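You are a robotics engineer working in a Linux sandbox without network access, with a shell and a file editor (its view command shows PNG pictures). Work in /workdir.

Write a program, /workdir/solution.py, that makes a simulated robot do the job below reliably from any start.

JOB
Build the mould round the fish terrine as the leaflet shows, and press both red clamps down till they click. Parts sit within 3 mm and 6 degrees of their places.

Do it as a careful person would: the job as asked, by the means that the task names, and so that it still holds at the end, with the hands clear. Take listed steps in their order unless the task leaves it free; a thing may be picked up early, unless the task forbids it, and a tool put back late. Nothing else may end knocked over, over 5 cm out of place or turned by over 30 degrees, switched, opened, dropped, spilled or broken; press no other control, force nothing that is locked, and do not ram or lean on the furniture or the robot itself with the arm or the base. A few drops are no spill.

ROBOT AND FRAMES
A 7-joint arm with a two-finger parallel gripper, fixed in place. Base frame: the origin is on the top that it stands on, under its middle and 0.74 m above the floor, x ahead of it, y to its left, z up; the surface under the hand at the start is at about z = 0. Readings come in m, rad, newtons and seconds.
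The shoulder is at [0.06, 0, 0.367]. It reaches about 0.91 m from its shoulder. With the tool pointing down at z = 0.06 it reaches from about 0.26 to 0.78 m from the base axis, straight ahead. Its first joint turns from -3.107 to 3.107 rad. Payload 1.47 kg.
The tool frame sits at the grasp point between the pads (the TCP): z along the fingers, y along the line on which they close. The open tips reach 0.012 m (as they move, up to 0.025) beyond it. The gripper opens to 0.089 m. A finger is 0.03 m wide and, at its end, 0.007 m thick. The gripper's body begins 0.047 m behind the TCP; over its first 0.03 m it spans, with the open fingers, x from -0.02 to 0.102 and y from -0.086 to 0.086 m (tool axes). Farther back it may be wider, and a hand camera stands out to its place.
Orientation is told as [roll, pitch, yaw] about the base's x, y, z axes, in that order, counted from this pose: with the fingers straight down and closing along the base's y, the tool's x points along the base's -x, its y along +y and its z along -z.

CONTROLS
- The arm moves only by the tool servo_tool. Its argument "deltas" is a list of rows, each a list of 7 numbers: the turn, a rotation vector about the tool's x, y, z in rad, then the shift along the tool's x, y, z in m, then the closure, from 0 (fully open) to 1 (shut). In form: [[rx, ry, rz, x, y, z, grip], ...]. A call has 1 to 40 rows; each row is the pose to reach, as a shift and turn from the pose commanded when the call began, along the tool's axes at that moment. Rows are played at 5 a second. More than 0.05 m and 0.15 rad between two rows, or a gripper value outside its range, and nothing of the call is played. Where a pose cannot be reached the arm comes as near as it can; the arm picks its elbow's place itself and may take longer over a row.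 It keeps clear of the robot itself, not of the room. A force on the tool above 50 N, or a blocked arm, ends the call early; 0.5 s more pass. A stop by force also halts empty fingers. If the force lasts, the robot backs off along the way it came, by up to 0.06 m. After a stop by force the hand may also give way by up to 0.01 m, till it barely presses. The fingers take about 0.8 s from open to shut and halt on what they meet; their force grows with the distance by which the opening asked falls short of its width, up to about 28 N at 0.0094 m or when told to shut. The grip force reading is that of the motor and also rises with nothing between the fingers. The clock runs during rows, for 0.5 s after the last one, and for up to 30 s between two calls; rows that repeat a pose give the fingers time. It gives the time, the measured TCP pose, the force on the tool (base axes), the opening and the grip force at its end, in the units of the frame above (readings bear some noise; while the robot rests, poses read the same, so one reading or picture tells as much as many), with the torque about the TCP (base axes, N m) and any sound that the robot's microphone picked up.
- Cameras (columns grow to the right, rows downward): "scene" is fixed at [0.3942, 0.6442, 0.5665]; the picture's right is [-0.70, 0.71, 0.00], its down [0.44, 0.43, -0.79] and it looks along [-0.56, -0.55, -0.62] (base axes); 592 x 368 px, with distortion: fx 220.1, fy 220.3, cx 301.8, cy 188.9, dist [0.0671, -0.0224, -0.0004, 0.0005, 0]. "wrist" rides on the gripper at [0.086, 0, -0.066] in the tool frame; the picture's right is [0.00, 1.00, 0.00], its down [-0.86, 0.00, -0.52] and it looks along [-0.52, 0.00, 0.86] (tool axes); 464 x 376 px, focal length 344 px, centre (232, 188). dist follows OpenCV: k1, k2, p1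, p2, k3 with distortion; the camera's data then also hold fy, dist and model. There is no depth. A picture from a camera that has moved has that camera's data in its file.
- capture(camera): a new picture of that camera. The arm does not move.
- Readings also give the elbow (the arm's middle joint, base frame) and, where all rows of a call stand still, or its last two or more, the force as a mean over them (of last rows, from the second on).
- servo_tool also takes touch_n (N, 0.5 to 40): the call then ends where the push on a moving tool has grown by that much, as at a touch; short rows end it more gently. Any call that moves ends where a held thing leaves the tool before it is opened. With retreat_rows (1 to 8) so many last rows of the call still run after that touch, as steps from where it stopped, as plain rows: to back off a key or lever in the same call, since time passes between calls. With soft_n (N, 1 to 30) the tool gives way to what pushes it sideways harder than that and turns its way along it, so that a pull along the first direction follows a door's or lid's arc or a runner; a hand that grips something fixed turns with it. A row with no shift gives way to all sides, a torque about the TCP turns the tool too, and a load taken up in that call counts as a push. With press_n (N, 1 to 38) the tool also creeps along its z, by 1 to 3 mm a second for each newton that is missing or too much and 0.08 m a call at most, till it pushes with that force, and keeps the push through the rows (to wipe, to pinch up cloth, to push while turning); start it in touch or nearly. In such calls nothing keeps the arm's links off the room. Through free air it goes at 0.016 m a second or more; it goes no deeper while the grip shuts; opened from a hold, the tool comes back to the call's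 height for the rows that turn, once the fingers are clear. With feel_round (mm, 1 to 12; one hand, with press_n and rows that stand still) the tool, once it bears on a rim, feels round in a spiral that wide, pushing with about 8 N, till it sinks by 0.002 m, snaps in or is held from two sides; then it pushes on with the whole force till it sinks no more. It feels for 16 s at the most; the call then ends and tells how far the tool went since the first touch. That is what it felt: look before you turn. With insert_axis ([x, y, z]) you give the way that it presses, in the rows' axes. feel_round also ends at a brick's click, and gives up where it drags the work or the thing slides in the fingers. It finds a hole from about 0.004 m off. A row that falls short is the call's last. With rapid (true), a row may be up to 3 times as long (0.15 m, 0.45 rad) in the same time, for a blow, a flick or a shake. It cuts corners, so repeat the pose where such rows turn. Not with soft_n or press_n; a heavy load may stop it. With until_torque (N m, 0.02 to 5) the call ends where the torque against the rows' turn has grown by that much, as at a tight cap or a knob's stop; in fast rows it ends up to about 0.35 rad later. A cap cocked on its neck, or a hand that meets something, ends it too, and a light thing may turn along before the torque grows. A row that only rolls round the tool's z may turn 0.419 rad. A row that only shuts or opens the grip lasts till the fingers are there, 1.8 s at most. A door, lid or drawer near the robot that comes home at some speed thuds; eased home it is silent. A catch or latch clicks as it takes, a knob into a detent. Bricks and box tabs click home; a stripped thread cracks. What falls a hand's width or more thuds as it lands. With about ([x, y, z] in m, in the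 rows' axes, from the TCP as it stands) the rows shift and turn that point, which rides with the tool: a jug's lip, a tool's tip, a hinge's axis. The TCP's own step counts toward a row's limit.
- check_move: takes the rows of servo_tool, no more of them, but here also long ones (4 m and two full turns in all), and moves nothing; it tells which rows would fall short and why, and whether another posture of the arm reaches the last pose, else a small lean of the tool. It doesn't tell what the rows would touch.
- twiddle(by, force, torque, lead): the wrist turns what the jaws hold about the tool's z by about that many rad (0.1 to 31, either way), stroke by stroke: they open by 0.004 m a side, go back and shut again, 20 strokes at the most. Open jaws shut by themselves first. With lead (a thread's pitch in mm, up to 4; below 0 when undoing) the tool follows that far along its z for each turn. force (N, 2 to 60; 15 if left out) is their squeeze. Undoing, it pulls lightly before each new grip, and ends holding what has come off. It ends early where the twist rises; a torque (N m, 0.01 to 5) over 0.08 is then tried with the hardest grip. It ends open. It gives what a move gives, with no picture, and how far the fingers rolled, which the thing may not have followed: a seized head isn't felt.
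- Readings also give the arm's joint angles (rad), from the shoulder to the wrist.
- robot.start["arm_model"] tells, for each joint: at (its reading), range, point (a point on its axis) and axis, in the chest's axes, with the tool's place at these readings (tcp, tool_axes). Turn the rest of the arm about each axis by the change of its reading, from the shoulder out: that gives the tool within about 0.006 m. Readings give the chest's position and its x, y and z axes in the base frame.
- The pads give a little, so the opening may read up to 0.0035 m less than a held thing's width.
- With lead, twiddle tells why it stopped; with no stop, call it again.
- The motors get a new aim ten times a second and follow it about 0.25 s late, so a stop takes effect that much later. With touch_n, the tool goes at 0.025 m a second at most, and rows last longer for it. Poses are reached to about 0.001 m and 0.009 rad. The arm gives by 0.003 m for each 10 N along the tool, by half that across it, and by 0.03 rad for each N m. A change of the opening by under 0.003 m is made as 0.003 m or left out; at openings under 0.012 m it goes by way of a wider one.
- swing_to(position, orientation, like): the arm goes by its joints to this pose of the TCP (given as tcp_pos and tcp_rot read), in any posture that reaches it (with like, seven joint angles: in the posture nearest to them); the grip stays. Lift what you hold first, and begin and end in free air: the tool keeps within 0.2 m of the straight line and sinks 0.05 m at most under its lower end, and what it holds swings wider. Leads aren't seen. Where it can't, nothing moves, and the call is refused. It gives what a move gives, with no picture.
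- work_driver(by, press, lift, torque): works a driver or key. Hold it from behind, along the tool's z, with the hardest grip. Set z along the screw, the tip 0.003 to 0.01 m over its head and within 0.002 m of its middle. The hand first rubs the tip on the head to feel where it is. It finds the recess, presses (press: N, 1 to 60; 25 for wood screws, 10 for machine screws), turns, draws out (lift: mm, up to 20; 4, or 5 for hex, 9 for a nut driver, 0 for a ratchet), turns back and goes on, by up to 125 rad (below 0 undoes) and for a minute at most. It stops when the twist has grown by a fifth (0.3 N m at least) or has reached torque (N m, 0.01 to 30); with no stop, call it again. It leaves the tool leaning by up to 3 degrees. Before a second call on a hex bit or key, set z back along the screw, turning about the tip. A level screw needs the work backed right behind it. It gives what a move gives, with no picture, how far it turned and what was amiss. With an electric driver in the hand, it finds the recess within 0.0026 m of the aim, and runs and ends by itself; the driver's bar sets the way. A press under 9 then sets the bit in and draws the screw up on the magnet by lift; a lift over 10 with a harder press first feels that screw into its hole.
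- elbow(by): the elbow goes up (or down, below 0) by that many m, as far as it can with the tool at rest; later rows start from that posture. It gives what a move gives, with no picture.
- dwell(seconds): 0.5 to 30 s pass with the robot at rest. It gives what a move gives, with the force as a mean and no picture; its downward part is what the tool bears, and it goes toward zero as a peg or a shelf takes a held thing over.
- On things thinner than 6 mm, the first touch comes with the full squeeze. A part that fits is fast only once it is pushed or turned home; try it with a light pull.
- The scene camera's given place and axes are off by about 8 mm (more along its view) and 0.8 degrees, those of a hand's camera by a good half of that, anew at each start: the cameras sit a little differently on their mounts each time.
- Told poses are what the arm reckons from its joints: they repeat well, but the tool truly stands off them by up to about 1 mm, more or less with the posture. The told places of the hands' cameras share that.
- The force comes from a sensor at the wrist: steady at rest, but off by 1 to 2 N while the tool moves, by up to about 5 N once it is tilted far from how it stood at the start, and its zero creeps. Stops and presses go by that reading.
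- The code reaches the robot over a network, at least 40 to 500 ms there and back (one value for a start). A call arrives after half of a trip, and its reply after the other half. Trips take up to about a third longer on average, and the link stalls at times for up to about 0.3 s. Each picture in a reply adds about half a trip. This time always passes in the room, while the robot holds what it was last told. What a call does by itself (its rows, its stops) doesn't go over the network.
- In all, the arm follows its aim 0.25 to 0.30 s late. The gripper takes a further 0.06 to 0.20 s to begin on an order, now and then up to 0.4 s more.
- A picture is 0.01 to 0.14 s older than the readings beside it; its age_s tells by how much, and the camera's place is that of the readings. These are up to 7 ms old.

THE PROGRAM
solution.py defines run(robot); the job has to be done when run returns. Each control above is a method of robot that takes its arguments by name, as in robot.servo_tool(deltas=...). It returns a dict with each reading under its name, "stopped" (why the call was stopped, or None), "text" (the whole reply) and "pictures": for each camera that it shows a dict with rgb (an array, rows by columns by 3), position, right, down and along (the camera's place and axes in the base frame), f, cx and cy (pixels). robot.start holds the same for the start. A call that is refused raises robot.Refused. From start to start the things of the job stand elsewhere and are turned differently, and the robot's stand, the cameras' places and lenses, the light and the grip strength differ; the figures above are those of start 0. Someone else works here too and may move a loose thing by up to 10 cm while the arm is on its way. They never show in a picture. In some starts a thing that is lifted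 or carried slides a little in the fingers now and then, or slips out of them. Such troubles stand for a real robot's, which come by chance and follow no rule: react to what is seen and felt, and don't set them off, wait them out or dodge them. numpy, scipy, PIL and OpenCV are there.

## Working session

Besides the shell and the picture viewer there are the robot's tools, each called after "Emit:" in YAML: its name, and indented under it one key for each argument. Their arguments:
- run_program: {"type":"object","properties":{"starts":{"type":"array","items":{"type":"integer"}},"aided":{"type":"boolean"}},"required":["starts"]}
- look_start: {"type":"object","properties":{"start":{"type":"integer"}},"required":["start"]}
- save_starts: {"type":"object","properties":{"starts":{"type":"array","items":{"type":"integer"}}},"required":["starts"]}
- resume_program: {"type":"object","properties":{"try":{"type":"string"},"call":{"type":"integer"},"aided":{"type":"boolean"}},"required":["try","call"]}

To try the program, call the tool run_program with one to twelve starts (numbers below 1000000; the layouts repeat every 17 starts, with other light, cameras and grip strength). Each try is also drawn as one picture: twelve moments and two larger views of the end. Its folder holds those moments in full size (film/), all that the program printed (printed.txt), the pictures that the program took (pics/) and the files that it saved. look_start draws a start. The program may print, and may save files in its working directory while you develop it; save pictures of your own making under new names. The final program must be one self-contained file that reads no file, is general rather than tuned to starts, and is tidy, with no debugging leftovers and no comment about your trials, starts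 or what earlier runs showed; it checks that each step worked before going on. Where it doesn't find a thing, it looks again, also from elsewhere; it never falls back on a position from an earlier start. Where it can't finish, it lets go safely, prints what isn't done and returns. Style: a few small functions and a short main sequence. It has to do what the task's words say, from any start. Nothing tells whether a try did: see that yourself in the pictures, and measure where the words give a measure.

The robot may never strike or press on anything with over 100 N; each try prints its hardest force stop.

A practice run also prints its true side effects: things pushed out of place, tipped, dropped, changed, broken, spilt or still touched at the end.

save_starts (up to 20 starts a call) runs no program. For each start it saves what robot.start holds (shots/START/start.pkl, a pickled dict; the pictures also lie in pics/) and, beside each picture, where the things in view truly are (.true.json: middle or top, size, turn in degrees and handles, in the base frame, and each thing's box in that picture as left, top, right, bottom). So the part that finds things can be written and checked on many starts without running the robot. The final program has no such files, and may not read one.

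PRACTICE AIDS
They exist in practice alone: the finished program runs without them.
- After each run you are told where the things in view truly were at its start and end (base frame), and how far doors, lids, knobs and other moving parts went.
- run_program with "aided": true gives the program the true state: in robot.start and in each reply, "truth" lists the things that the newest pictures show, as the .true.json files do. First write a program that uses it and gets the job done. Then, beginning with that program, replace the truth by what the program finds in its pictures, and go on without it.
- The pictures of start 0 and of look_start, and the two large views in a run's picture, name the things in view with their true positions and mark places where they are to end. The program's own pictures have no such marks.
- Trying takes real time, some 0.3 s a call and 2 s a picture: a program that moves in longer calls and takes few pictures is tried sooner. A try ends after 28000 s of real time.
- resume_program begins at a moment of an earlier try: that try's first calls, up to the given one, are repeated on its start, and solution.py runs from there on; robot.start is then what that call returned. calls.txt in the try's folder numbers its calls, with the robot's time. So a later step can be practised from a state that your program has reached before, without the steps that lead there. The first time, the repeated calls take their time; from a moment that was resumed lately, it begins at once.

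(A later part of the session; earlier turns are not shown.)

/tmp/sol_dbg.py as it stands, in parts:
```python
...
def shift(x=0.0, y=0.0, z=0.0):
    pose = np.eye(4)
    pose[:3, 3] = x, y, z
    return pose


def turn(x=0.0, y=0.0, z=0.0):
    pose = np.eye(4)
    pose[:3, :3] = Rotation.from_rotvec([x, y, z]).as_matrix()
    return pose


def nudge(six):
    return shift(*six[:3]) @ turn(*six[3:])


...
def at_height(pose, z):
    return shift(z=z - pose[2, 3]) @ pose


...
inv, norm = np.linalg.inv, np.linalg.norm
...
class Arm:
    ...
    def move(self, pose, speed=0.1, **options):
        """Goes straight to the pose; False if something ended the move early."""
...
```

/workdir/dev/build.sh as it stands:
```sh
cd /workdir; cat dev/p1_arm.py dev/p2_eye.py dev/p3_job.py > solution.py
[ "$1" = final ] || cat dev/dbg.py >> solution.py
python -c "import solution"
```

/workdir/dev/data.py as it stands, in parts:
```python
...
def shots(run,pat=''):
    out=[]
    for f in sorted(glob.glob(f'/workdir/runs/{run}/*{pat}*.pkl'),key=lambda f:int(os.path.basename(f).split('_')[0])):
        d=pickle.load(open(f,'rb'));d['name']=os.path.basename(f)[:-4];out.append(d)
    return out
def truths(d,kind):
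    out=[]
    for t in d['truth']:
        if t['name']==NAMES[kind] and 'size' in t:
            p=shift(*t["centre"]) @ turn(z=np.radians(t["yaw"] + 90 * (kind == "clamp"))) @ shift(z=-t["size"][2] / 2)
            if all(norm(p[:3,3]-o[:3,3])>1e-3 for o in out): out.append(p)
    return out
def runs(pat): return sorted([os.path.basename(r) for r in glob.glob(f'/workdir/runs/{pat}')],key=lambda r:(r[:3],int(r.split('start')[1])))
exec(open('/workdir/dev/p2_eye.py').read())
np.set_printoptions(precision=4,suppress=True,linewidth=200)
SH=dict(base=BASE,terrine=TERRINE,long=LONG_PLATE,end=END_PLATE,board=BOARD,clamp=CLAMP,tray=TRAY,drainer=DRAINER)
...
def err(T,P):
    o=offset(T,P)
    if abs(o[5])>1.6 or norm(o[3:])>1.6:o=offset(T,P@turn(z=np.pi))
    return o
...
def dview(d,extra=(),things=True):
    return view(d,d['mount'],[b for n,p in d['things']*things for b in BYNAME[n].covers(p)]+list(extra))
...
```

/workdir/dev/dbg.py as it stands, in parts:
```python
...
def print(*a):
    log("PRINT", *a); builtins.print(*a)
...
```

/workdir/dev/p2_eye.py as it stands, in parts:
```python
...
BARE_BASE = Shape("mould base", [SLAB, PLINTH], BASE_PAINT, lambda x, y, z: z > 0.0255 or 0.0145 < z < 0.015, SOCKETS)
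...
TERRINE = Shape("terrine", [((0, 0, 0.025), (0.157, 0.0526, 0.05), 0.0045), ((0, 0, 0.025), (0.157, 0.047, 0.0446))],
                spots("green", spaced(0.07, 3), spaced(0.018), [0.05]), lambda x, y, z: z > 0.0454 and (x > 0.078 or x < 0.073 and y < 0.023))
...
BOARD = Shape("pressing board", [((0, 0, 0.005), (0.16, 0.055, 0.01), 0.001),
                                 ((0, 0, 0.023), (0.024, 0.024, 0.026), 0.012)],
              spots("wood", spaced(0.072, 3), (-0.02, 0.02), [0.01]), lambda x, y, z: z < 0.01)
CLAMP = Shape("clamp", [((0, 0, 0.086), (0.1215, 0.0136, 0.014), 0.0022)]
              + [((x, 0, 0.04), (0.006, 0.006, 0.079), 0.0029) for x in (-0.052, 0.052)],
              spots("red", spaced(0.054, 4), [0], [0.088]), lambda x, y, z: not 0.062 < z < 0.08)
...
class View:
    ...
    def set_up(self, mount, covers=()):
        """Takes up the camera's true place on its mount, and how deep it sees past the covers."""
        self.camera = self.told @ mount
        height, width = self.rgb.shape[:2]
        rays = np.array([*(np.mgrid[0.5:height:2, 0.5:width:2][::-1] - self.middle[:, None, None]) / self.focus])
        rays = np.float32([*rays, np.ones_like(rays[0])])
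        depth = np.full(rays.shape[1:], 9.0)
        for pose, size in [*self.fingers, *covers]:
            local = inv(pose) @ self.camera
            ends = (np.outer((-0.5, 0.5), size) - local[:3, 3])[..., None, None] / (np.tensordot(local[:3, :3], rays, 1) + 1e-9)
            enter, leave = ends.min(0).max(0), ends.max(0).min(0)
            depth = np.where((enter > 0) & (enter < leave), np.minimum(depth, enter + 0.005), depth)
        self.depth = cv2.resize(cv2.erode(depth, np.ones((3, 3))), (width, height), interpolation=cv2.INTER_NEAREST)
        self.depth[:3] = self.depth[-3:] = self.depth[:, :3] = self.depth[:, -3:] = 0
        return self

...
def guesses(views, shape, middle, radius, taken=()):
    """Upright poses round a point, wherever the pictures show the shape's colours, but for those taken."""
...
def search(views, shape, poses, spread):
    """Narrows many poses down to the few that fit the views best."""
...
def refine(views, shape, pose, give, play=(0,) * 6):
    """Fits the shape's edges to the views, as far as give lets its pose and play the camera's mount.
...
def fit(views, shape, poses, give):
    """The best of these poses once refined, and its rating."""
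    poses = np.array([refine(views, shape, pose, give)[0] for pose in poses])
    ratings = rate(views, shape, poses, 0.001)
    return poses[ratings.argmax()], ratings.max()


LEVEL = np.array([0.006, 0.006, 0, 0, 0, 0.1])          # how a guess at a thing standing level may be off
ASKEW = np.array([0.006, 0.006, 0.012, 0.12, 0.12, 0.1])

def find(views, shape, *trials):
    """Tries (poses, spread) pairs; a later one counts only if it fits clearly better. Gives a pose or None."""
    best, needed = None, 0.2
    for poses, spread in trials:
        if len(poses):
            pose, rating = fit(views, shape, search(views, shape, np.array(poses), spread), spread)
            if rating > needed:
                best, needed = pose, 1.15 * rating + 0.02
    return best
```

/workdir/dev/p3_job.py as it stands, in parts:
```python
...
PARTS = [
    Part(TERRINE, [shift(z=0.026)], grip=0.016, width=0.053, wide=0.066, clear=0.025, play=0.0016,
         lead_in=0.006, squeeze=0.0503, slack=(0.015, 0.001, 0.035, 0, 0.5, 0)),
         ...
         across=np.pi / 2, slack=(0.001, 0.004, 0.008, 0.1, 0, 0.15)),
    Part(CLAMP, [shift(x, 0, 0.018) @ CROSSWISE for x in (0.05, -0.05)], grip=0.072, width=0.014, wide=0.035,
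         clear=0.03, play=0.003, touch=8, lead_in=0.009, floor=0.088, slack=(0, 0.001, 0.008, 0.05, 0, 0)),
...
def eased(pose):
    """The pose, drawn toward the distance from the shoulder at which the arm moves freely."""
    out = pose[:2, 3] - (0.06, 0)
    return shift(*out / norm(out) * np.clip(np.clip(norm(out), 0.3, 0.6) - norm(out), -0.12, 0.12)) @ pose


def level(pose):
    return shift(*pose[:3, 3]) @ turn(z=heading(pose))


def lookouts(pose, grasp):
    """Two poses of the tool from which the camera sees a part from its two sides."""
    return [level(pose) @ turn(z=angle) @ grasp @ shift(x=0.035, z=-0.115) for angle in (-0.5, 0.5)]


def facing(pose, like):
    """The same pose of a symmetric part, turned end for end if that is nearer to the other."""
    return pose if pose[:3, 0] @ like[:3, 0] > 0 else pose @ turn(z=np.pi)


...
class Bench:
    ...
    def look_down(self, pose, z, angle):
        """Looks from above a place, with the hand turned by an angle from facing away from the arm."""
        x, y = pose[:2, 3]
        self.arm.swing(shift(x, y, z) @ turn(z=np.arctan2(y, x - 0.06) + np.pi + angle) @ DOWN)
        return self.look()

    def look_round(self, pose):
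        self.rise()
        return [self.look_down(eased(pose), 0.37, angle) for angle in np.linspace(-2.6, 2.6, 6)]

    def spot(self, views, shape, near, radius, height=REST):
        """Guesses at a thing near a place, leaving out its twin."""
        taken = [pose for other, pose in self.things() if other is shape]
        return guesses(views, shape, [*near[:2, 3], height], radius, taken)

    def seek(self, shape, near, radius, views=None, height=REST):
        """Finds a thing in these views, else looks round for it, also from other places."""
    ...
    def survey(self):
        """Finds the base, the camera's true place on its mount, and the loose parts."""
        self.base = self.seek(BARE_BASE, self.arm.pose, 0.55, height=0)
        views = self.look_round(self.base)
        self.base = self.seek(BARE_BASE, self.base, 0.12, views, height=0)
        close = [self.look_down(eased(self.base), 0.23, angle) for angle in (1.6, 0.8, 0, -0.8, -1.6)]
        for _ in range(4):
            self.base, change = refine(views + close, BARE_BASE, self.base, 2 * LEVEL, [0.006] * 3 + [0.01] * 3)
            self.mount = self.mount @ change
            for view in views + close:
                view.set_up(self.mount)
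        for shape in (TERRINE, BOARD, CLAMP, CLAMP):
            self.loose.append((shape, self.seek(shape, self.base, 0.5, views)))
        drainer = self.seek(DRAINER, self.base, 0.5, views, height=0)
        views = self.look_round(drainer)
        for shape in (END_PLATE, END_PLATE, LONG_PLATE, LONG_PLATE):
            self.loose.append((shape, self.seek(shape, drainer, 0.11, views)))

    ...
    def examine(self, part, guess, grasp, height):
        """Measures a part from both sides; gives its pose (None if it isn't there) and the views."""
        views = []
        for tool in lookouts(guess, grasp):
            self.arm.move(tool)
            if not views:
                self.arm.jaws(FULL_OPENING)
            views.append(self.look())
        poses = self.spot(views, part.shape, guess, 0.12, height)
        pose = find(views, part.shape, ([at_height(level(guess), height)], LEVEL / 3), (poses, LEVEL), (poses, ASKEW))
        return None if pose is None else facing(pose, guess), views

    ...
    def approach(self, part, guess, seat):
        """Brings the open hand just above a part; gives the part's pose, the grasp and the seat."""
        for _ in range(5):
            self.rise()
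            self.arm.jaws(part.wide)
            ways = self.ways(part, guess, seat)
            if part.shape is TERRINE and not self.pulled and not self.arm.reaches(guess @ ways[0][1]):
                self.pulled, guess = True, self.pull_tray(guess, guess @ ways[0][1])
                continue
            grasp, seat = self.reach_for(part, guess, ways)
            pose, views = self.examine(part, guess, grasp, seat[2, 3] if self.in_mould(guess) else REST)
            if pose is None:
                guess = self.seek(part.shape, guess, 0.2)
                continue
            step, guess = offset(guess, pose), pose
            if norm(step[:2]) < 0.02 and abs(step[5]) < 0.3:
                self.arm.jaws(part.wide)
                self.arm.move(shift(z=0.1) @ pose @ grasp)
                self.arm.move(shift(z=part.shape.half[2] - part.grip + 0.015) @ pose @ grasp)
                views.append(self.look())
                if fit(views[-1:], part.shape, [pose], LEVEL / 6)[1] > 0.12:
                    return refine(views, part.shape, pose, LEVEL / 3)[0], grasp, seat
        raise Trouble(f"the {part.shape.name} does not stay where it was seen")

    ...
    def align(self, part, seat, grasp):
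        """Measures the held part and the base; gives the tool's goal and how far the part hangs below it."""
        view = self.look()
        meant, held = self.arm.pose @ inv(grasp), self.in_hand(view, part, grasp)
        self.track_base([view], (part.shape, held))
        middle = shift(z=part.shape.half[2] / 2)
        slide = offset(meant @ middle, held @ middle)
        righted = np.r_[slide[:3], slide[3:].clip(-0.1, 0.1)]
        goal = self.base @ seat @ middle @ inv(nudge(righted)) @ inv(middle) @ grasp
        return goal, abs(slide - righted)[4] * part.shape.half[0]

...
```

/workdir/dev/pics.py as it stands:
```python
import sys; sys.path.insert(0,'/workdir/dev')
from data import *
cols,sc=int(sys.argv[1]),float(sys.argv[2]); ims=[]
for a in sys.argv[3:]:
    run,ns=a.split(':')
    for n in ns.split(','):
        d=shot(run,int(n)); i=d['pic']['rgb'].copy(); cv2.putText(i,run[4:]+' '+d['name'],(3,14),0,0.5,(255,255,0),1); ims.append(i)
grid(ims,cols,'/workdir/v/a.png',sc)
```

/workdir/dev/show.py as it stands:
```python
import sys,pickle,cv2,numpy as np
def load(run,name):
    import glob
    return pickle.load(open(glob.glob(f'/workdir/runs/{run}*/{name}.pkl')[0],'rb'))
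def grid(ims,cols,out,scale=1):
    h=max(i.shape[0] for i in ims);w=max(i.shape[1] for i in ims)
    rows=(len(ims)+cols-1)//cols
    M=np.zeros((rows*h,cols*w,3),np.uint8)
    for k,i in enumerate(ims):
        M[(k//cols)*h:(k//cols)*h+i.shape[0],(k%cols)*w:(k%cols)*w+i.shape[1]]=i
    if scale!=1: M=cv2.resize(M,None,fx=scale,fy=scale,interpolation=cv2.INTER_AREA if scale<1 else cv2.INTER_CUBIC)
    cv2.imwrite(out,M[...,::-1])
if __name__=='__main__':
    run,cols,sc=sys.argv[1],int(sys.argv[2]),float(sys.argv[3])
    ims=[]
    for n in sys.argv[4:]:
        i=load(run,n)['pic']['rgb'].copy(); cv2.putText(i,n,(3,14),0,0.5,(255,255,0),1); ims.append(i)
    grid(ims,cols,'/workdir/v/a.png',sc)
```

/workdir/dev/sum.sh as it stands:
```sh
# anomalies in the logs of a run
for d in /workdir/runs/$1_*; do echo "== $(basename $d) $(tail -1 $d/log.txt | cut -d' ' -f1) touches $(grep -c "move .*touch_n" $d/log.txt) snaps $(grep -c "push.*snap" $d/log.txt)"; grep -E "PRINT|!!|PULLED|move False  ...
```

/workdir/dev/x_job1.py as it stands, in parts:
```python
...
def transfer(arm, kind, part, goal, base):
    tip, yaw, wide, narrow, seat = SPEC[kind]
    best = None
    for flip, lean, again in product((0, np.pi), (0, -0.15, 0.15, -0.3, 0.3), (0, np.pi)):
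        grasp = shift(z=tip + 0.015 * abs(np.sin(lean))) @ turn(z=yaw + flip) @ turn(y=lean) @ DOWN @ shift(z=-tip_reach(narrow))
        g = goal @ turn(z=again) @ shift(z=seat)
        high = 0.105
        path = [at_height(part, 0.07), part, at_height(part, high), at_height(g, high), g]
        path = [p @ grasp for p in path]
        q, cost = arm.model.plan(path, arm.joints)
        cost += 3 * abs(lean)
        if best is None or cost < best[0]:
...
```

View /workdir/v/a.png

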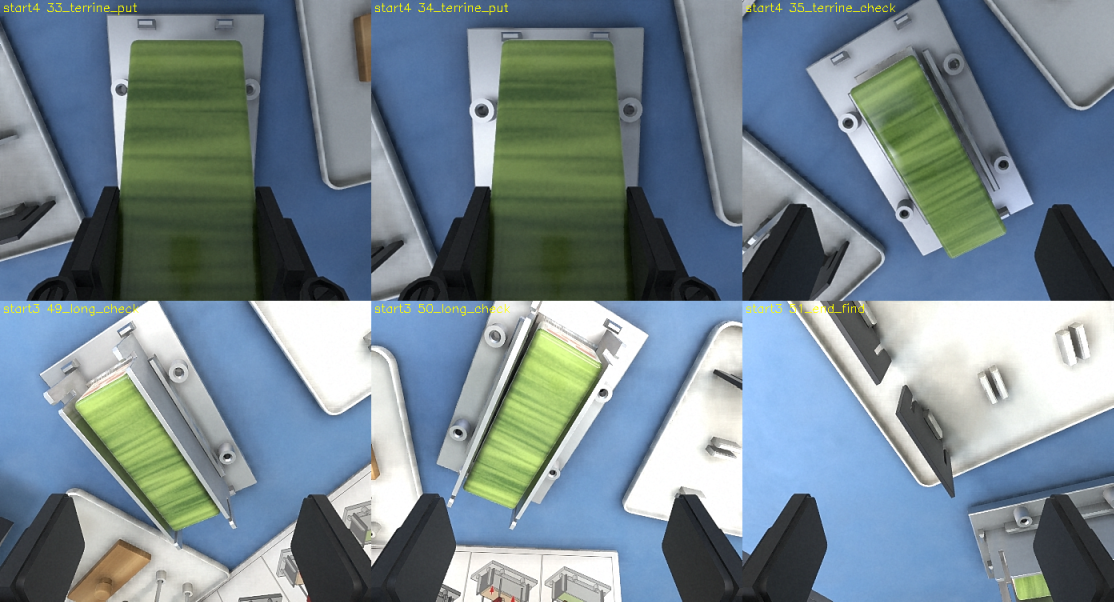

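```bash
cd /workdir; python - <<'E'
import re
p='dev/p2_eye.py'; s=open(p).read()
s=s.replace("np.minimum(depth, enter + 0.005)","np.minimum(depth, enter - 0.002)")
s=s.replace('''    """Tries (poses, spread) pairs; a later one counts only if it fits clearly better. Gives a pose or None."""
    best, needed = None, 0.2
    for poses, spread in trials:
        if len(poses):''','''    """Tries (poses, spread) pairs; a later one counts only if it fits clearly better. Gives a pose or None."""
    best, needed = None, 0.2
    for poses, spread in trials:
        if len(poses) and needed < 0.75:''')
open(p,'w').write(s)
p='dev/p3_job.py'; s=open(p).read()
old=s[s.index("        self.base = self.seek(BARE_BASE, self.arm.pose, 0.55, height=0)"):s.index("        for shape in (TERRINE, BOARD, CLAMP, CLAMP):")]
new='''        views = self.look_round(self.arm.pose)
        self.base = self.seek(BARE_BASE, self.arm.pose, 0.55, views, height=0)
        views += self.look_round(self.base)
        self.base = self.seek(BARE_BASE, self.base, 0.12, views[-6:], height=0)
        views += [self.look_down(eased(turn(z=angle / 10) @ self.base), 0.23, angle) for angle in (1.6, 0.8, 0, -0.8, -1.6)]
        for _ in range(4):
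            self.base, change = refine(views, BARE_BASE, self.base, 2 * LEVEL, [0.006] * 3 + [0.01] * 3)
            self.mount = self.mount @ change
            for view in views:
                view.set_up(self.mount)
        views = views[6:12]
'''
s=s.replace(old,new)
s=s.replace("clear=0.025, play=0.0016,","clear=0.025, play=0.002,")
s=s.replace('''def lookouts(''','''def righted(pose):
    """The pose of a thin part that rocks on its feet, once it stands straight."""
    roll = np.arctan2(pose[2, 1], pose[2, 2])
    return pose @ turn(x=-roll) if abs(roll) < 0.15 else pose


def lookouts(''')
s=s.replace("righted = np.r_[slide[:3], slide[3:].clip(-0.1, 0.1)]","undone = np.r_[slide[:3], slide[3:].clip(-0.1, 0.1)]").replace("inv(nudge(righted))","inv(nudge(undone))").replace("abs(slide - righted)","abs(slide - undone)")
s=s.replace('''                self.arm.move(shift(z=0.1) @ pose @ grasp)
                self.arm.move(shift(z=part.shape.half[2] - part.grip + 0.015) @ pose @ grasp)
''','''                self.arm.move(shift(z=0.1) @ righted(pose) @ grasp)
                self.arm.move(shift(z=part.shape.half[2] - part.grip + 0.015) @ righted(pose) @ grasp)
''').replace("return refine(views, part.shape, pose, LEVEL / 3)[0], grasp, seat","return righted(refine(views, part.shape, pose, LEVEL / 3)[0]), grasp, seat")
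s=s.replace("grip=0.072, width=0.014, wide=0.035,","grip=0.072, width=0.014, wide=0.04,")
open(p,'w').write(s)
E
cat > dev/t11.py <<'E'
import sys; sys.path.insert(0,'/workdir/dev')
from data import *
import time
KIND=dict(terrine='terrine',long='long',end='end',board='board',clamp='clamp')
for run in sys.argv[1:]:
    ds=shots(run); k=23; out=[]
    while k<len(ds)-1:
        a,b=ds[k],ds[k+1]; k+=1
        if a['name'].split('_',1)[1]!=b['name'].split('_',1)[1] or min(a['opening'],b['opening'])<0.08 or a['tool'][2,3]>0.3 or 'check' not in a['name']: continue
        k+=1; kind=a['name'].split('_')[1]; sh=SH[kind]
        ts=truths(a,kind)+truths(b,kind); mid=(a['tool'][:3,3]+b['tool'][:3,3])/2
        if not ts: continue
        T=min(ts,key=lambda t:norm(t[:2,3]-mid[:2])); vs=[dview(a),dview(b)]
        taken=[p for n,p in a['things'] if n==sh.name]
        poses=guesses(vs,sh,T[:3,3],0.12,taken); r=[]
        for ps,sp in (([T],LEVEL/3),(poses,LEVEL),(poses,ASKEW)):
            p,q=fit(vs,sh,search(vs,sh,np.array(ps),sp),sp); e=err(T,p); r.append(f"{q:.2f}"+("" if norm(e[:3])<0.004 else f"!{1e3*norm(e[:3]):.0f}"))
        out.append(a['name'][:-6]+' '+' '.join(r))
    print(run,' | '.join(out),flush=True)
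E
(OMP_NUM_THREADS=1 python dev/t11.py 022_start13 022_start6 022_start19 > /tmp/a.txt &  OMP_NUM_THREADS=1 python dev/t11.py 022_start3 022_start15 022_start4 > /tmp/b.txt; wait); cat /tmp/a.txt /tmp/b.txt
```

```text
022_start13 35_terrine 0.81 0.79 0.85 | 42_long 0.60 0.60 0.62 | 49_long 0.58 0.58 0.65 | 56_end 0.47 0.48 0.60!51
022_start6 35_terrine 0.82 0.83 0.83 | 42_terrine 0.82 0.82 0.82 | 49_terrine 0.83 0.83 0.85 | 56_long 0.67 0.67 0.73 | 63_long 0.64 0.64 0.68 | 70_end 0.61 0.61 0.66!85 | 77_end 0.57 0.57 0.50!44 | 86_end 0.59 0.59 0.59
022_start19 32_terrine 0.77 0.77 0.78 | 42_long 0.65 0.64 0.60 | 50_long 0.62 0.62 0.62
022_start3 35_terrine 0.78 0.79 0.78 | 42_long 0.66 0.66 0.68!6 | 49_long 0.65 0.65 0.68 | 56_end 0.64 0.64 0.65 | 63_end 0.61 0.61 0.60 | 70_board 0.76 0.76 0.78 | 87_clamp 0.61 0.61 0.64 | 94_clamp 0.59 0.59 0.60
022_start15 32_terrine 0.79 0.78 0.85 | 39_long 0.54 0.54 0.53 | 46_long 0.63 0.63 0.66 | 53_end 0.58 0.58 0.60!58 | 60_end 0.54 0.54 0.57!92 | 67_board 0.70 0.71 0.75
022_start4 35_terrine 0.81 0.81 0.80 | 42_terrine 0.81 0.80 0.83 | 49_long 0.68 0.68 0.69 | 56_long 0.67 0.67 0.69 | 63_end 0.59 0.60 0.61!43 | 70_end 0.63 0.63 0.63 | 77_board 0.74 0.74 0.77
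```

```bash
cd /workdir; python - <<'E'
p='dev/p2_eye.py'; s=open(p).read()
s=s.replace("def find(views, shape, *trials):","def find(views, shape, *trials, needed=0.2):").replace("    best, needed = None, 0.2\n","    best = None\n")
open(p,'w').write(s)
p='dev/p3_job.py'; s=open(p).read()
old=s[s.index("        poses = self.spot(views, part.shape, guess, 0.12, height)"):s.index("        return None if pose is None else facing(pose, guess), views")]
new='''        poses = [at_height(level(guess), height)]
        pose = find(views, part.shape, (poses, LEVEL / 2), (poses, ASKEW), needed=0.42)
        if pose is None:
            poses = self.spot(views, part.shape, guess, 0.12, height)
            pose = find(views, part.shape, (poses, LEVEL), (poses, ASKEW))
'''
s=s.replace(old,new)
open(p,'w').write(s)
E
sh dev/build.sh
```

```text
(no output)
```

Emit:
run_program:
  starts: [34,35,36,37,38,39,40,41,42,43,44,45]
  aided: true

```text
start 34: the program ran to its end; ended at 634 s after 334 calls; force stops 0; side effects: none; picture: runs/023_start34/film.png
truly, at the start (base frame, m): mould base middle [0.338, -0.028, 0.016], turned -141.0 degrees; long side plate middle [0.549, 0.131, 0.037], turned -135.0 degrees; end plate middle [0.538, 0.223, 0.037], turned -135.0 degrees; long side plate middle [0.6, 0.08, 0.037], turned -135.0 degrees; end plate middle [0.457, 0.141, 0.037], turned -135.0 degrees; fish terrine middle [0.124, -0.194, 0.029], turned -135.0 degrees; pressing board middle [0.178, -0.248, 0.022], turned -135.0 degrees; bridge clamp middle [0.221, -0.292, 0.051], turned -45.0 degrees; bridge clamp middle [0.258, -0.328, 0.051], turned -45.0 degrees; plate drainer middle [0.549, 0.131, 0.01], turned -135.0 degrees
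truly, at the end (base frame, m): mould base middle [0.338, -0.028, 0.016], turned -141.0 degrees; long side plate middle [0.318, -0.004, 0.049], turned -141.0 degrees; end plate middle [0.272, -0.08, 0.049], turned 128.0 degrees; long side plate middle [0.357, -0.052, 0.049], turned -141.0 degrees; end plate middle [0.403, 0.025, 0.049], turned 129.0 degrees; fish terrine middle [0.337, -0.028, 0.051], turned -141.0 degrees; pressing board middle [0.338, -0.028, 0.094], turned -141.0 degrees; bridge clamp middle [0.377, 0.003, 0.063], turned 39.0 degrees; bridge clamp middle [0.299, -0.059, 0.063], turned 39.0 degrees; terrine mould leaflet middle [0.549, -0.272, 0.133], turned -135.0 degrees; terrine tray middle [0.186, -0.257, 0.009], turned -135.0 degrees; plate drainer middle [0.548, 0.131, 0.01], turned -135.0 degrees
the long plate slipped out; trying again

start 35: the program ran to its end; ended at 644 s after 312 calls; force stops 0; side effects: none; picture: runs/023_start35/film.png
truly, at the start (base frame, m): mould base middle [0.396, -0.205, 0.016], turned -94.0 degrees; long side plate middle [0.654, -0.333, 0.037], turned 174.0 degrees; end plate middle [0.72, -0.267, 0.037], turned 174.0 degrees; long side plate middle [0.646, -0.404, 0.037], turned 174.0 degrees; end plate middle [0.604, -0.255, 0.037], turned 174.0 degrees; fish terrine middle [0.15, -0.225, 0.029], turned 180.0 degrees; pressing board middle [0.15, -0.301, 0.022], turned 180.0 degrees; bridge clamp middle [0.15, -0.363, 0.051], turned -90.0 degrees; bridge clamp middle [0.15, -0.414, 0.051], turned -90.0 degrees; plate drainer middle [0.654, -0.333, 0.01], turned 174.0 degrees
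truly, at the end (base frame, m): mould base middle [0.396, -0.205, 0.016], turned -94.0 degrees; long side plate middle [0.365, -0.202, 0.049], turned 86.0 degrees; end plate middle [0.39, -0.288, 0.049], turned 176.0 degrees; long side plate middle [0.427, -0.207, 0.049], turned -94.0 degrees; end plate middle [0.402, -0.121, 0.049], turned 176.0 degrees; fish terrine middle [0.396, -0.205, 0.051], turned -94.0 degrees; pressing board middle [0.396, -0.204, 0.094], turned -94.0 degrees; bridge clamp middle [0.4, -0.155, 0.063], turned -94.0 degrees; bridge clamp middle [0.393, -0.254, 0.063], turned -94.0 degrees; terrine tray middle [0.15, -0.313, 0.009], turned -180.0 degrees; terrine mould leaflet middle [0.414, -0.584, 0.133], turned 179.0 degrees; plate drainer middle [0.654, -0.333, 0.01], turned 174.0 degrees

start 36: the program ran to its end; ended at 601 s after 348 calls; force stops 0; side effects: none; picture: runs/023_start36/film.png
truly, at the start (base frame, m): mould base middle [0.433, -0.172, 0.016], turned 174.0 degrees; long side plate middle [0.69, -0.293, 0.037], turned 180.0 degrees; end plate middle [0.748, -0.221, 0.037], turned 180.0 degrees; long side plate middle [0.69, -0.365, 0.037], turned 180.0 degrees; end plate middle [0.632, -0.221, 0.037], turned 180.0 degrees; fish terrine middle [0.156, -0.221, 0.029], turned -179.0 degrees; pressing board middle [0.157, -0.297, 0.022], turned -179.0 degrees; bridge clamp middle [0.158, -0.358, 0.051], turned -89.0 degrees; bridge clamp middle [0.159, -0.41, 0.051], turned -89.0 degrees
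truly, at the end (base frame, m): mould base middle [0.433, -0.172, 0.016], turned 174.0 degrees; long side plate middle [0.429, -0.203, 0.049], turned 174.0 degrees; end plate middle [0.517, -0.182, 0.049], turned -96.0 degrees; long side plate middle [0.436, -0.141, 0.049], turned 174.0 degrees; end plate middle [0.349, -0.163, 0.049], turned -96.0 degrees; fish terrine middle [0.433, -0.173, 0.051], turned 174.0 degrees; pressing board middle [0.435, -0.173, 0.094], turned 174.0 degrees; bridge clamp middle [0.383, -0.167, 0.063], turned -6.0 degrees; bridge clamp middle [0.483, -0.178, 0.063], turned -6.0 degrees; plate drainer middle [0.69, -0.293, 0.01], turned 180.0 degrees; terrine mould leaflet middle [0.477, -0.568, 0.133], turned 179.0 degrees
the long plate slipped out; trying again
the end plate slipped out; trying again

start 37: the program ran to its end; ended at 654 s after 356 calls; force stops 0; side effects: none; picture: runs/023_start37/film.png
truly, at the start (base frame, m): mould base middle [0.213, 0.364, 0.016], turned 157.0 degrees; long side plate middle [0.259, 0.627, 0.037], turned -101.0 degrees; end plate middle [0.199, 0.697, 0.037], turned -101.0 degrees; long side plate middle [0.33, 0.613, 0.037], turned -101.0 degrees; end plate middle [0.178, 0.583, 0.037], turned -101.0 degrees; fish terrine middle [0.172, 0.108, 0.029], turned -89.0 degrees; pressing board middle [0.248, 0.108, 0.022], turned -89.0 degrees; bridge clamp middle [0.309, 0.109, 0.051], turned 1.0 degrees; bridge clamp middle [0.361, 0.109, 0.051], turned 1.0 degrees; terrine mould leaflet middle [0.527, 0.288, 0.133], turned -90.0 degrees; terrine tray middle [0.26, 0.108, 0.009], turned -89.0 degrees; plate drainer middle [0.259, 0.627, 0.01], turned -101.0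 degrees
truly, at the end (base frame, m): mould base middle [0.213, 0.364, 0.016], turned 157.0 degrees; long side plate middle [0.201, 0.335, 0.049], turned -23.0 degrees; end plate middle [0.291, 0.33, 0.049], turned -114.0 degrees; long side plate middle [0.226, 0.392, 0.049], turned -23.0 degrees; end plate middle [0.136, 0.397, 0.049], turned -114.0 degrees; fish terrine middle [0.211, 0.364, 0.051], turned -24.0 degrees; pressing board middle [0.212, 0.364, 0.094], turned 156.0 degrees; bridge clamp middle [0.167, 0.384, 0.063], turned -23.0 degrees; bridge clamp middle [0.259, 0.344, 0.063], turned -23.0 degrees; terrine mould leaflet middle [0.532, 0.288, 0.133], turned -89.0 degrees; terrine tray middle [0.302, 0.106, 0.009], turned -90.0 degrees; plate drainer middle [0.259, 0.627, 0.01], turned -101.0 degrees

start 38: the program ran to its end; ended at 679 s after 375 calls; force stops 0; side effects: none; picture: runs/023_start38/film.png
truly, at the start (base frame, m): mould base middle [0.41, 0.077, 0.016], turned 119.0 degrees; long side plate middle [0.619, 0.218, 0.037], turned -134.0 degrees; end plate middle [0.607, 0.31, 0.037], turned -134.0 degrees; long side plate middle [0.67, 0.168, 0.037], turned -134.0 degrees; end plate middle [0.526, 0.226, 0.037], turned -134.0 degrees; fish terrine middle [0.194, -0.053, 0.029], turned -135.0 degrees; pressing board middle [0.248, -0.107, 0.022], turned -135.0 degrees; bridge clamp middle [0.292, -0.15, 0.051], turned -45.0 degrees; bridge clamp middle [0.328, -0.187, 0.051], turned -45.0 degrees; terrine mould leaflet middle [0.658, -0.084, 0.133], turned -134.0 degrees; terrine tray middle [0.257, -0.115, 0.009], turned -135.0 degrees; plate drainer middle [0.619, 0.218, 0.01], turned -134.0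 degrees
truly, at the end (base frame, m): mould base middle [0.41, 0.077, 0.016], turned 119.0 degrees; long side plate middle [0.383, 0.062, 0.049], turned -61.0 degrees; end plate middle [0.451, 0.004, 0.049], turned -151.0 degrees; long side plate middle [0.437, 0.092, 0.049], turned -61.0 degrees; end plate middle [0.369, 0.15, 0.049], turned -151.0 degrees; pressing board middle [0.411, 0.077, 0.094], turned -61.0 degrees; bridge clamp middle [0.386, 0.12, 0.063], turned -61.0 degrees; bridge clamp middle [0.435, 0.033, 0.063], turned -61.0 degrees; terrine mould leaflet middle [0.658, -0.084, 0.133], turned -134.0 degrees; terrine tray middle [0.273, -0.132, 0.009], turned -135.0 degrees; plate drainer middle [0.618, 0.218, 0.01], turned -134.0 degrees
the long plate slipped out; trying again
the end plate slipped out; trying again

start 39: the program ran to its end; ended at 620 s after 360 calls; force stops 0; side effects: none; picture: runs/023_start39/film.png
truly, at the start (base frame, m): mould base middle [0.334, 0.003, 0.016], turned -29.0 degrees; long side plate middle [0.562, 0.117, 0.037], turned -135.0 degrees; end plate middle [0.551, 0.209, 0.037], turned -135.0 degrees; long side plate middle [0.613, 0.066, 0.037], turned -135.0 degrees; end plate middle [0.47, 0.126, 0.037], turned -135.0 degrees; fish terrine middle [0.145, -0.175, 0.029], turned -136.0 degrees; pressing board middle [0.198, -0.23, 0.022], turned -136.0 degrees; bridge clamp middle [0.241, -0.274, 0.051], turned -46.0 degrees; bridge clamp middle [0.278, -0.311, 0.051], turned -46.0 degrees; terrine mould leaflet middle [0.521, -0.282, 0.133], turned -135.0 degrees; terrine tray middle [0.207, -0.238, 0.009], turned -136.0 degrees
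truly, at the end (base frame, m): mould base middle [0.334, 0.003, 0.016], turned -29.0 degrees; long side plate middle [0.32, -0.024, 0.049], turned 151.0 degrees; end plate middle [0.408, -0.038, 0.049], turned -119.0 degrees; long side plate middle [0.35, 0.03, 0.049], turned 151.0 degrees; end plate middle [0.261, 0.044, 0.049], turned -119.0 degrees; pressing board middle [0.337, 0.003, 0.094], turned -29.0 degrees; bridge clamp middle [0.291, 0.028, 0.063], turned -29.0 degrees; bridge clamp middle [0.378, -0.021, 0.063], turned -29.0 degrees; terrine mould leaflet middle [0.521, -0.282, 0.133], turned -135.0 degrees; plate drainer middle [0.562, 0.117, 0.01], turned -135.0 degrees; terrine tray middle [0.207, -0.24, 0.009], turned -136.0 degrees
the terrine slipped out; trying again

start 40: the program ran to its end; ended at 640 s after 375 calls; force stops 0; side effects: none; picture: runs/023_start40/film.png
truly, at the start (base frame, m): mould base middle [0.384, -0.005, 0.016], turned -13.0 degrees; long side plate middle [0.602, 0.157, 0.037], turned -131.0 degrees; end plate middle [0.586, 0.248, 0.037], turned -131.0 degrees; long side plate middle [0.656, 0.109, 0.037], turned -131.0 degrees; end plate middle [0.51, 0.16, 0.037], turned -131.0 degrees; fish terrine middle [0.158, -0.156, 0.029], turned -133.0 degrees; pressing board middle [0.213, -0.208, 0.022], turned -133.0 degrees; bridge clamp middle [0.257, -0.251, 0.051], turned -43.0 degrees; bridge clamp middle [0.295, -0.286, 0.051], turned -43.0 degrees; terrine mould leaflet middle [0.607, -0.202, 0.133], turned -132.0 degrees; terrine tray middle [0.221, -0.216, 0.009], turned -133.0 degrees
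truly, at the end (base frame, m): mould base middle [0.384, -0.005, 0.016], turned -13.0 degrees; long side plate middle [0.377, -0.035, 0.049], turned 167.0 degrees; end plate middle [0.466, -0.023, 0.049], turned -103.0 degrees; long side plate middle [0.391, 0.025, 0.049], turned 167.0 degrees; end plate middle [0.302, 0.014, 0.049], turned -102.0 degrees; fish terrine middle [0.384, -0.005, 0.051], turned -12.0 degrees; pressing board middle [0.384, -0.005, 0.094], turned -13.0 degrees; bridge clamp middle [0.335, 0.006, 0.063], turned -13.0 degrees; bridge clamp middle [0.433, -0.016, 0.063], turned -13.0 degrees; terrine mould leaflet middle [0.608, -0.203, 0.133], turned -132.0 degrees; plate drainer middle [0.601, 0.157, 0.01], turned -131.0 degrees; terrine tray middle [0.253, -0.247, 0.009], turned -134.0 degrees

start 41: the program ran to its end; ended at 580 s after 331 calls; force stops 0; side effects: none; picture: runs/023_start41/film.png
truly, at the start (base frame, m): mould base middle [0.307, -0.319, 0.016], turned -82.0 degrees; long side plate middle [0.564, -0.293, 0.037], turned 176.0 degrees; end plate middle [0.627, -0.226, 0.037], turned 176.0 degrees; long side plate middle [0.559, -0.365, 0.037], turned 176.0 degrees; end plate middle [0.512, -0.217, 0.037], turned 176.0 degrees; fish terrine middle [0.05, -0.225, 0.029], turned 180.0 degrees; pressing board middle [0.05, -0.301, 0.022], turned 180.0 degrees; bridge clamp middle [0.05, -0.363, 0.051], turned -90.0 degrees; bridge clamp middle [0.05, -0.414, 0.051], turned -90.0 degrees; plate drainer middle [0.564, -0.293, 0.01], turned 176.0 degrees; terrine tray middle [0.05, -0.313, 0.009], turned -180.0 degrees; terrine mould leaflet middle [0.297, -0.574, 0.133], turned 179.0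 degrees
truly, at the end (base frame, m): mould base middle [0.307, -0.319, 0.016], turned -82.0 degrees; long side plate middle [0.276, -0.323, 0.049], turned 98.0 degrees; end plate middle [0.32, -0.402, 0.049], turned -172.0 degrees; long side plate middle [0.338, -0.314, 0.049], turned 98.0 degrees; end plate middle [0.294, -0.235, 0.049], turned -172.0 degrees; fish terrine middle [0.307, -0.32, 0.051], turned -82.0 degrees; pressing board middle [0.307, -0.32, 0.094], turned -82.0 degrees; bridge clamp middle [0.3, -0.269, 0.063], turned -82.0 degrees; bridge clamp middle [0.314, -0.368, 0.063], turned -82.0 degrees; terrine mould leaflet middle [0.297, -0.574, 0.133], turned 179.0 degrees; plate drainer middle [0.564, -0.293, 0.01], turned 176.0 degrees; terrine tray middle [0.05, -0.313, 0.009], turned 180.0 degrees
the pressing board slipped out; trying again

start 42: the program ran to its end; ended at 639 s after 358 calls; force stops 0; side effects: none; picture: runs/023_start42/film.png
truly, at the start (base frame, m): mould base middle [0.491, 0.042, 0.016], turned -132.0 degrees; long side plate middle [0.657, 0.241, 0.037], turned -137.0 degrees; end plate middle [0.65, 0.333, 0.037], turned -137.0 degrees; long side plate middle [0.706, 0.188, 0.037], turned -137.0 degrees; end plate middle [0.565, 0.254, 0.037], turned -137.0 degrees; fish terrine middle [0.23, -0.088, 0.029], turned -135.0 degrees; pressing board middle [0.284, -0.142, 0.022], turned -135.0 degrees; bridge clamp middle [0.327, -0.186, 0.051], turned -45.0 degrees; bridge clamp middle [0.364, -0.222, 0.051], turned -45.0 degrees; terrine mould leaflet middle [0.672, -0.133, 0.133], turned -136.0 degrees; terrine tray middle [0.292, -0.151, 0.009], turned -135.0 degrees
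truly, at the end (base frame, m): mould base middle [0.491, 0.042, 0.016], turned -132.0 degrees; long side plate middle [0.468, 0.062, 0.049], turned -132.0 degrees; end plate middle [0.435, -0.022, 0.049], turned 139.0 degrees; long side plate middle [0.515, 0.021, 0.049], turned -132.0 degrees; end plate middle [0.547, 0.104, 0.049], turned 138.0 degrees; fish terrine middle [0.492, 0.042, 0.051], turned -131.0 degrees; pressing board middle [0.491, 0.04, 0.094], turned -132.0 degrees; bridge clamp middle [0.524, 0.079, 0.063], turned 48.0 degrees; bridge clamp middle [0.458, 0.004, 0.063], turned 48.0 degrees; terrine mould leaflet middle [0.672, -0.133, 0.133], turned -136.0 degrees; terrine tray middle [0.292, -0.151, 0.009], turned -135.0 degrees; plate drainer middle [0.657, 0.24, 0.01], turned -137.0 degrees
the long plate slipped out; trying again
the end plate slipped out; trying again

start 43: the program ran to its end; ended at 615 s after 312 calls; force stops 0; side effects: none; picture: runs/023_start43/film.png
truly, at the start (base frame, m): mould base middle [0.217, 0.41, 0.016], turned -172.0 degrees; long side plate middle [0.321, 0.667, 0.037], turned -92.0 degrees; end plate middle [0.251, 0.728, 0.037], turned -92.0 degrees; long side plate middle [0.393, 0.665, 0.037], turned -92.0 degrees; end plate middle [0.246, 0.612, 0.037], turned -92.0 degrees; fish terrine middle [0.22, 0.172, 0.029], turned -90.0 degrees; pressing board middle [0.296, 0.172, 0.022], turned -90.0 degrees; bridge clamp middle [0.358, 0.172, 0.051], turned 0.0 degrees; bridge clamp middle [0.41, 0.172, 0.051], turned 0.0 degrees; terrine tray middle [0.308, 0.172, 0.009], turned -90.0 degrees
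truly, at the end (base frame, m): mould base middle [0.217, 0.41, 0.016], turned -172.0 degrees; long side plate middle [0.213, 0.44, 0.049], turned -172.0 degrees; end plate middle [0.133, 0.398, 0.049], turned -82.0 degrees; long side plate middle [0.221, 0.379, 0.049], turned 8.0 degrees; end plate middle [0.3, 0.421, 0.049], turned -82.0 degrees; fish terrine middle [0.217, 0.41, 0.051], turned 8.0 degrees; pressing board middle [0.218, 0.41, 0.094], turned -172.0 degrees; bridge clamp middle [0.266, 0.417, 0.063], turned 8.0 degrees; bridge clamp middle [0.167, 0.403, 0.063], turned 8.0 degrees; terrine tray middle [0.308, 0.172, 0.009], turned -90.0 degrees; plate drainer middle [0.32, 0.667, 0.01], turned -92.0 degrees

start 44: the program ran to its end; ended at 585 s after 313 calls; force stops 0; side effects: none; picture: runs/023_start44/film.png
truly, at the start (base frame, m): mould base middle [0.447, 0.158, 0.016], turned -43.0 degrees; long side plate middle [0.696, 0.254, 0.037], turned -130.0 degrees; end plate middle [0.678, 0.345, 0.037], turned -130.0 degrees; long side plate middle [0.751, 0.207, 0.037], turned -130.0 degrees; end plate middle [0.603, 0.256, 0.037], turned -130.0 degrees; fish terrine middle [0.259, -0.057, 0.029], turned -133.0 degrees; pressing board middle [0.314, -0.109, 0.022], turned -133.0 degrees; bridge clamp middle [0.359, -0.151, 0.051], turned -43.0 degrees; bridge clamp middle [0.397, -0.187, 0.051], turned -43.0 degrees; terrine mould leaflet middle [0.687, -0.109, 0.133], turned -135.0 degrees; terrine tray middle [0.323, -0.117, 0.009], turned -133.0 degrees
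truly, at the end (base frame, m): mould base middle [0.447, 0.158, 0.016], turned -43.0 degrees; long side plate middle [0.426, 0.135, 0.049], turned -43.0 degrees; end plate middle [0.509, 0.1, 0.049], turned -133.0 degrees; long side plate middle [0.469, 0.181, 0.049], turned -43.0 degrees; end plate middle [0.386, 0.216, 0.049], turned -133.0 degrees; fish terrine middle [0.448, 0.159, 0.051], turned -43.0 degrees; pressing board middle [0.45, 0.157, 0.094], turned -43.0 degrees; bridge clamp middle [0.411, 0.193, 0.063], turned -43.0 degrees; bridge clamp middle [0.484, 0.124, 0.063], turned -43.0 degrees; terrine mould leaflet middle [0.687, -0.109, 0.133], turned -135.0 degrees; plate drainer middle [0.695, 0.254, 0.01], turned -130.0 degrees; terrine tray middle [0.323, -0.117, 0.009], turned -133.0 degrees

start 45: the program ran to its end; ended at 547 s after 312 calls; force stops 0; side effects: none; picture: runs/023_start45/film.png
truly, at the start (base frame, m): mould base middle [0.47, -0.311, 0.016], turned 98.0 degrees; long side plate middle [0.694, -0.342, 0.037], turned 179.0 degrees; end plate middle [0.751, -0.271, 0.038], turned 179.0 degrees; long side plate middle [0.693, -0.413, 0.037], turned 179.0 degrees; end plate middle [0.637, -0.269, 0.037], turned 179.0 degrees; fish terrine middle [0.139, -0.224, 0.029], turned -176.0 degrees; pressing board middle [0.144, -0.3, 0.022], turned -176.0 degrees; bridge clamp middle [0.148, -0.362, 0.051], turned -86.0 degrees; bridge clamp middle [0.152, -0.414, 0.051], turned -86.0 degrees
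truly, at the end (base frame, m): mould base middle [0.47, -0.311, 0.016], turned 98.0 degrees; long side plate middle [0.439, -0.315, 0.049], turned 98.0 degrees; end plate middle [0.481, -0.395, 0.049], turned -172.0 degrees; long side plate middle [0.501, -0.306, 0.049], turned -82.0 degrees; end plate middle [0.458, -0.227, 0.049], turned -172.0 degrees; fish terrine middle [0.469, -0.311, 0.051], turned -82.0 degrees; pressing board middle [0.471, -0.313, 0.094], turned -82.0 degrees; bridge clamp middle [0.463, -0.261, 0.063], turned -82.0 degrees; bridge clamp middle [0.477, -0.36, 0.063], turned -82.0 degrees; terrine mould leaflet middle [0.517, -0.577, 0.133], turned 180.0 degrees; plate drainer middle [0.694, -0.341, 0.01], turned 179.0 degrees; terrine tray middle [0.145, -0.312, 0.009], turned -176.0 degrees
```

```bash
cd /workdir; sh dev/sum.sh 023 110 | grep -v PRINT; for s in 36 39 44 45 42; do echo "-- $s"; grep -E "in hand|SEATED" runs/023_start$s/log.txt | grep -B2 "SEATED press" | cut -c1-150; done
```

```text
== 023_start34 [83|630s] touches 20 snaps 2
[34|181s]   move False {'speed': 0.06} [-0.0002  0.0002 -0.0708] 0.0 row 6: the held thing left the tool; th N
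== 023_start35 [79|640s] touches 18 snaps 2
== 023_start36 [85|597s] touches 20 snaps 2
[33|160s]   move False {'speed': 0.06} [-0.0002 -0.     -0.0755] 0.0 row 5: the held thing left the tool; th N
[57|352s]   move False {'speed': 0.06} [ 0.0001 -0.0002 -0.0626] 0.0 row 6: the held thing left the tool; th N
== 023_start37 [85|650s] touches 19 snaps 2
[29|139s] PULLED [0.044  0.0004]
== 023_start38 [91|675s] touches 21 snaps 2
[29|130s] PULLED [ 0.0171 -0.0169]
[46|278s]   move False {'speed': 0.06} [-0.     -0.0002 -0.0643] 0.0 row 6: the held thing left the tool; th N
[63|420s]   move False {'speed': 0.06} [-0.0006  0.0002 -0.0649] 0.0 row 6: the held thing left the tool; th N
== 023_start39 [89|616s] touches 21 snaps 2
[29|115s] PULLED [ 0.0063 -0.0064]
[32|146s]   move False {'speed': 0.06} [-0.0002  0.0002 -0.0077] 0.05 row 11: the held thing left the tool; t 
== 023_start40 [92|636s] touches 21 snaps 2
[29|120s] PULLED [ 0.0321 -0.0301]
[36|177s] !! NOT SEATED terrine [ 0. -0.  0.  0.  0. -0.] err [-0.1  0.2  0. ] -0.6 tilt 0.0/0
== 023_start41 [82|577s] touches 19 snaps 2
[61|388s]   move False {'speed': 0.06} [ 0.0002 -0.0004 -0.0584] 0.0 row 7: the held thing left the tool; th N
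== 023_start42 [87|635s] touches 20 snaps 2
[40|218s]   move False {'speed': 0.06} [ 0.0004  0.0005 -0.0699] 0.0 row 6: the held thing left the tool; th N
[50|305s]   move False {} [0.0133 0.1098 0.0007] 0.0 row 6: the held thing left the tool; th thud
== 023_start43 [79|611s] touches 18 snaps 2
== 023_start44 [79|581s] touches 18 snaps 2
== 023_start45 [79|544s] touches 18 snaps 2
-- 36
[68|444s]   in hand [-0.0007  0.0009  0.0013  0.0067  0.      0.0035] err [-1.2 -0.7  1. ] 0.2 tilt 0.3/0
[69|447s]   in hand [-0.0004  0.0005  0.0011  0.0082 -0.      0.0057] err [-0.6  0.1  0.8] -0.1 tilt 0.2/0
[71|461s] SEATED pressing board [ 0.001  -0.0012  0.      0.      0.      0.0007] err [-0.8 -0.7  0. ] -0.2 tilt 0.0/0
-- 39
[72|457s]   in hand [ 0.0004  0.0011  0.0015  0.0035 -0.      0.0018] err [0.5 0.3 1. ] -0.2 tilt 0.2/0
[73|459s]   in hand [-0.0001  0.001   0.0013 -0.0011 -0.      0.0026] err [0.3 0.6 1.1] -0.2 tilt 0.1/0
[75|474s] SEATED pressing board [ 0.0001 -0.0015  0.      0.      0.     -0.    ] err [-0.2  0.3 -0. ] -0.1 tilt 0.0/0
-- 44
[62|419s]   in hand [ 0.0001  0.0008  0.0011  0.0019  0.0001 -0.0068] err [0.3 0.6 1.1] 0.1 tilt 0.2/0
[63|422s]   in hand [ 0.0002  0.001   0.0011 -0.0003  0.     -0.0072] err [0.8 0.1 0.9] -0.5 tilt 0.1/0
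[65|438s] SEATED pressing board [-0.0009 -0.0016  0.      0.      0.      0.0012] err [ 0.1 -0.3 -0. ] -0.3 tilt 0.0/0
-- 45
[62|393s]   in hand [ 0.0003  0.0001  0.001  -0.0069  0.     -0.0016] err [-0.1 -2.4  0.8] 0.2 tilt 0.2/0
[63|396s]   in hand [ 0.0007 -0.      0.0008 -0.0113 -0.     -0.0087] err [ 0.1 -2.2  1.4] -0.1 tilt 0.5/0
[65|410s] SEATED pressing board [-0.0014 -0.0007  0.      0.      0.      0.0111] err [-0.7 -2.6 -0. ] -0.2 tilt 0.0/0
-- 42
[70|474s]   in hand [ 0.0005  0.0011  0.0012  0.0175  0.     -0.0047] err [ 0.9 -0.   1. ] 0.2 tilt 0.9/0
[71|477s]   in hand [ 0.0004  0.0007  0.0008  0.0086  0.     -0.0043] err [0.8 0.3 1.4] 0.4 tilt 0.5/1
[73|492s] SEATED pressing board [-0.0005 -0.0014  0.      0.      0.     -0.0008] err [ 0.  -0.9  0. ] 0.3 tilt 0.0/0
```

```bash
cd /workdir; grep -E "^\[(50|5[1-6])\|" runs/023_start42/log.txt | cut -c1-150; grep -E "^\[(3[4-7])\|" runs/023_start40/log.txt | cut -c1-150; python dev/pics.py 3 0.8 023_start42:50,51,52 023_start40:35,36,37
```

```text
[50|295s]     fit end plate 1 0.63 [0.5666 0.254  0.004 ] 0.75 0.0
[50|295s] approach end plate err [-0.1 -0.4  0. ] -0.0 tilt 0.0/0 lean -0.0 [ 0.4  0.6  0.1  1.8 -0.1  0.7 -0.2]
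[50|297s]   move True {'touch_n': 4} [-0.0002 -0.0006  0.0004] 0.0296  None
[50|303s] picked 0.004
[50|305s]   move False {} [0.0133 0.1098 0.0007] 0.0 row 6: the held thing left the tool; th thud
[50|305s] PRINT the end plate slipped out; trying again
[50|310s]   ways [1.  1.1 1.2] 2.5
[52|322s]     fit end plate 2 0.09 [0.5662 0.2456 0.004 ] 0.689 0.0
[52|322s]     fit end plate 2 0.17 [0.568  0.2436 0.0037] 0.711 0.053
[52|322s]     fit end plate 2 0.54 [0.5647 0.2298 0.004 ] 0.538 0.0
[52|322s]     fit end plate 2 0.57 [0.5645 0.2293 0.0027] 0.54 0.006
[52|327s]   ways [0.9 1.  1.1] 2.3
[54|339s]     fit end plate 2 0.45 [0.5643 0.2302 0.004 ] 0.543 0.0
[54|339s]     fit end plate 2 0.5 [0.5639 0.2299 0.002 ] 0.537 0.004
[55|345s]     fit end plate 1 0.6 [0.5647 0.2303 0.004 ] 0.537 0.0
[55|345s] approach end plate err [ 0.9 -0.6  0. ] -0.2 tilt 0.0/0 lean -0.0 [ 0.4  0.6  0.1  1.9 -0.1  0.7 -0.1]
[55|348s]   move True {'touch_n': 4} [ 0.     -0.     -0.0004] 0.0296  None
[55|354s] picked 0.004
[56|358s]   in hand [ 0.  0.  0. -0.  0. -0.] err [-0.2  0.1 -0.1] 0.5 tilt 0.2/0
[56|358s]     fit mould base 1 0.54 [0.4926 0.0413 0.    ] 0.844 0.0
[56|358s]   base err [ 0.5 -1.6  0. ] 0.4 tilt 0.0/0
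[34|163s]     fit terrine 1 0.2 [ 0.3832 -0.0048  0.0524] 2.926 0.002
[34|163s]     fit terrine 1 0.24 [ 0.3726 -0.0011  0.0602] 2.925 0.15
[34|163s]   in hand [-0.0004  0.0003  0.0006 -0.      0.0027 -0.    ] err [ 0.9 -0.   1.4] -0.4 tilt 0.1/0
[34|163s]   base err [ 1.1 -0.5  0. ] 0.4 tilt 0.0/0
[34|166s]   move False {'touch_n': 3.0} [-0.0005 -0.0005  0.0042] 0.0521 row 3: the force on the tool changed by None
[34|170s] put
[36|177s]     fit terrine 2 0.27 [ 0.3816 -0.0033  0.026 ] 2.938 0.0
[36|177s]     fit terrine 2 0.33 [ 0.3822 -0.0033  0.0271] 2.925 0.017
[36|177s] !! NOT SEATED terrine [ 0. -0.  0.  0.  0. -0.] err [-0.1  0.2  0. ] -0.6 tilt 0.0/0
[36|183s]   ways [0.7 0.9 1.4] 0.9
```

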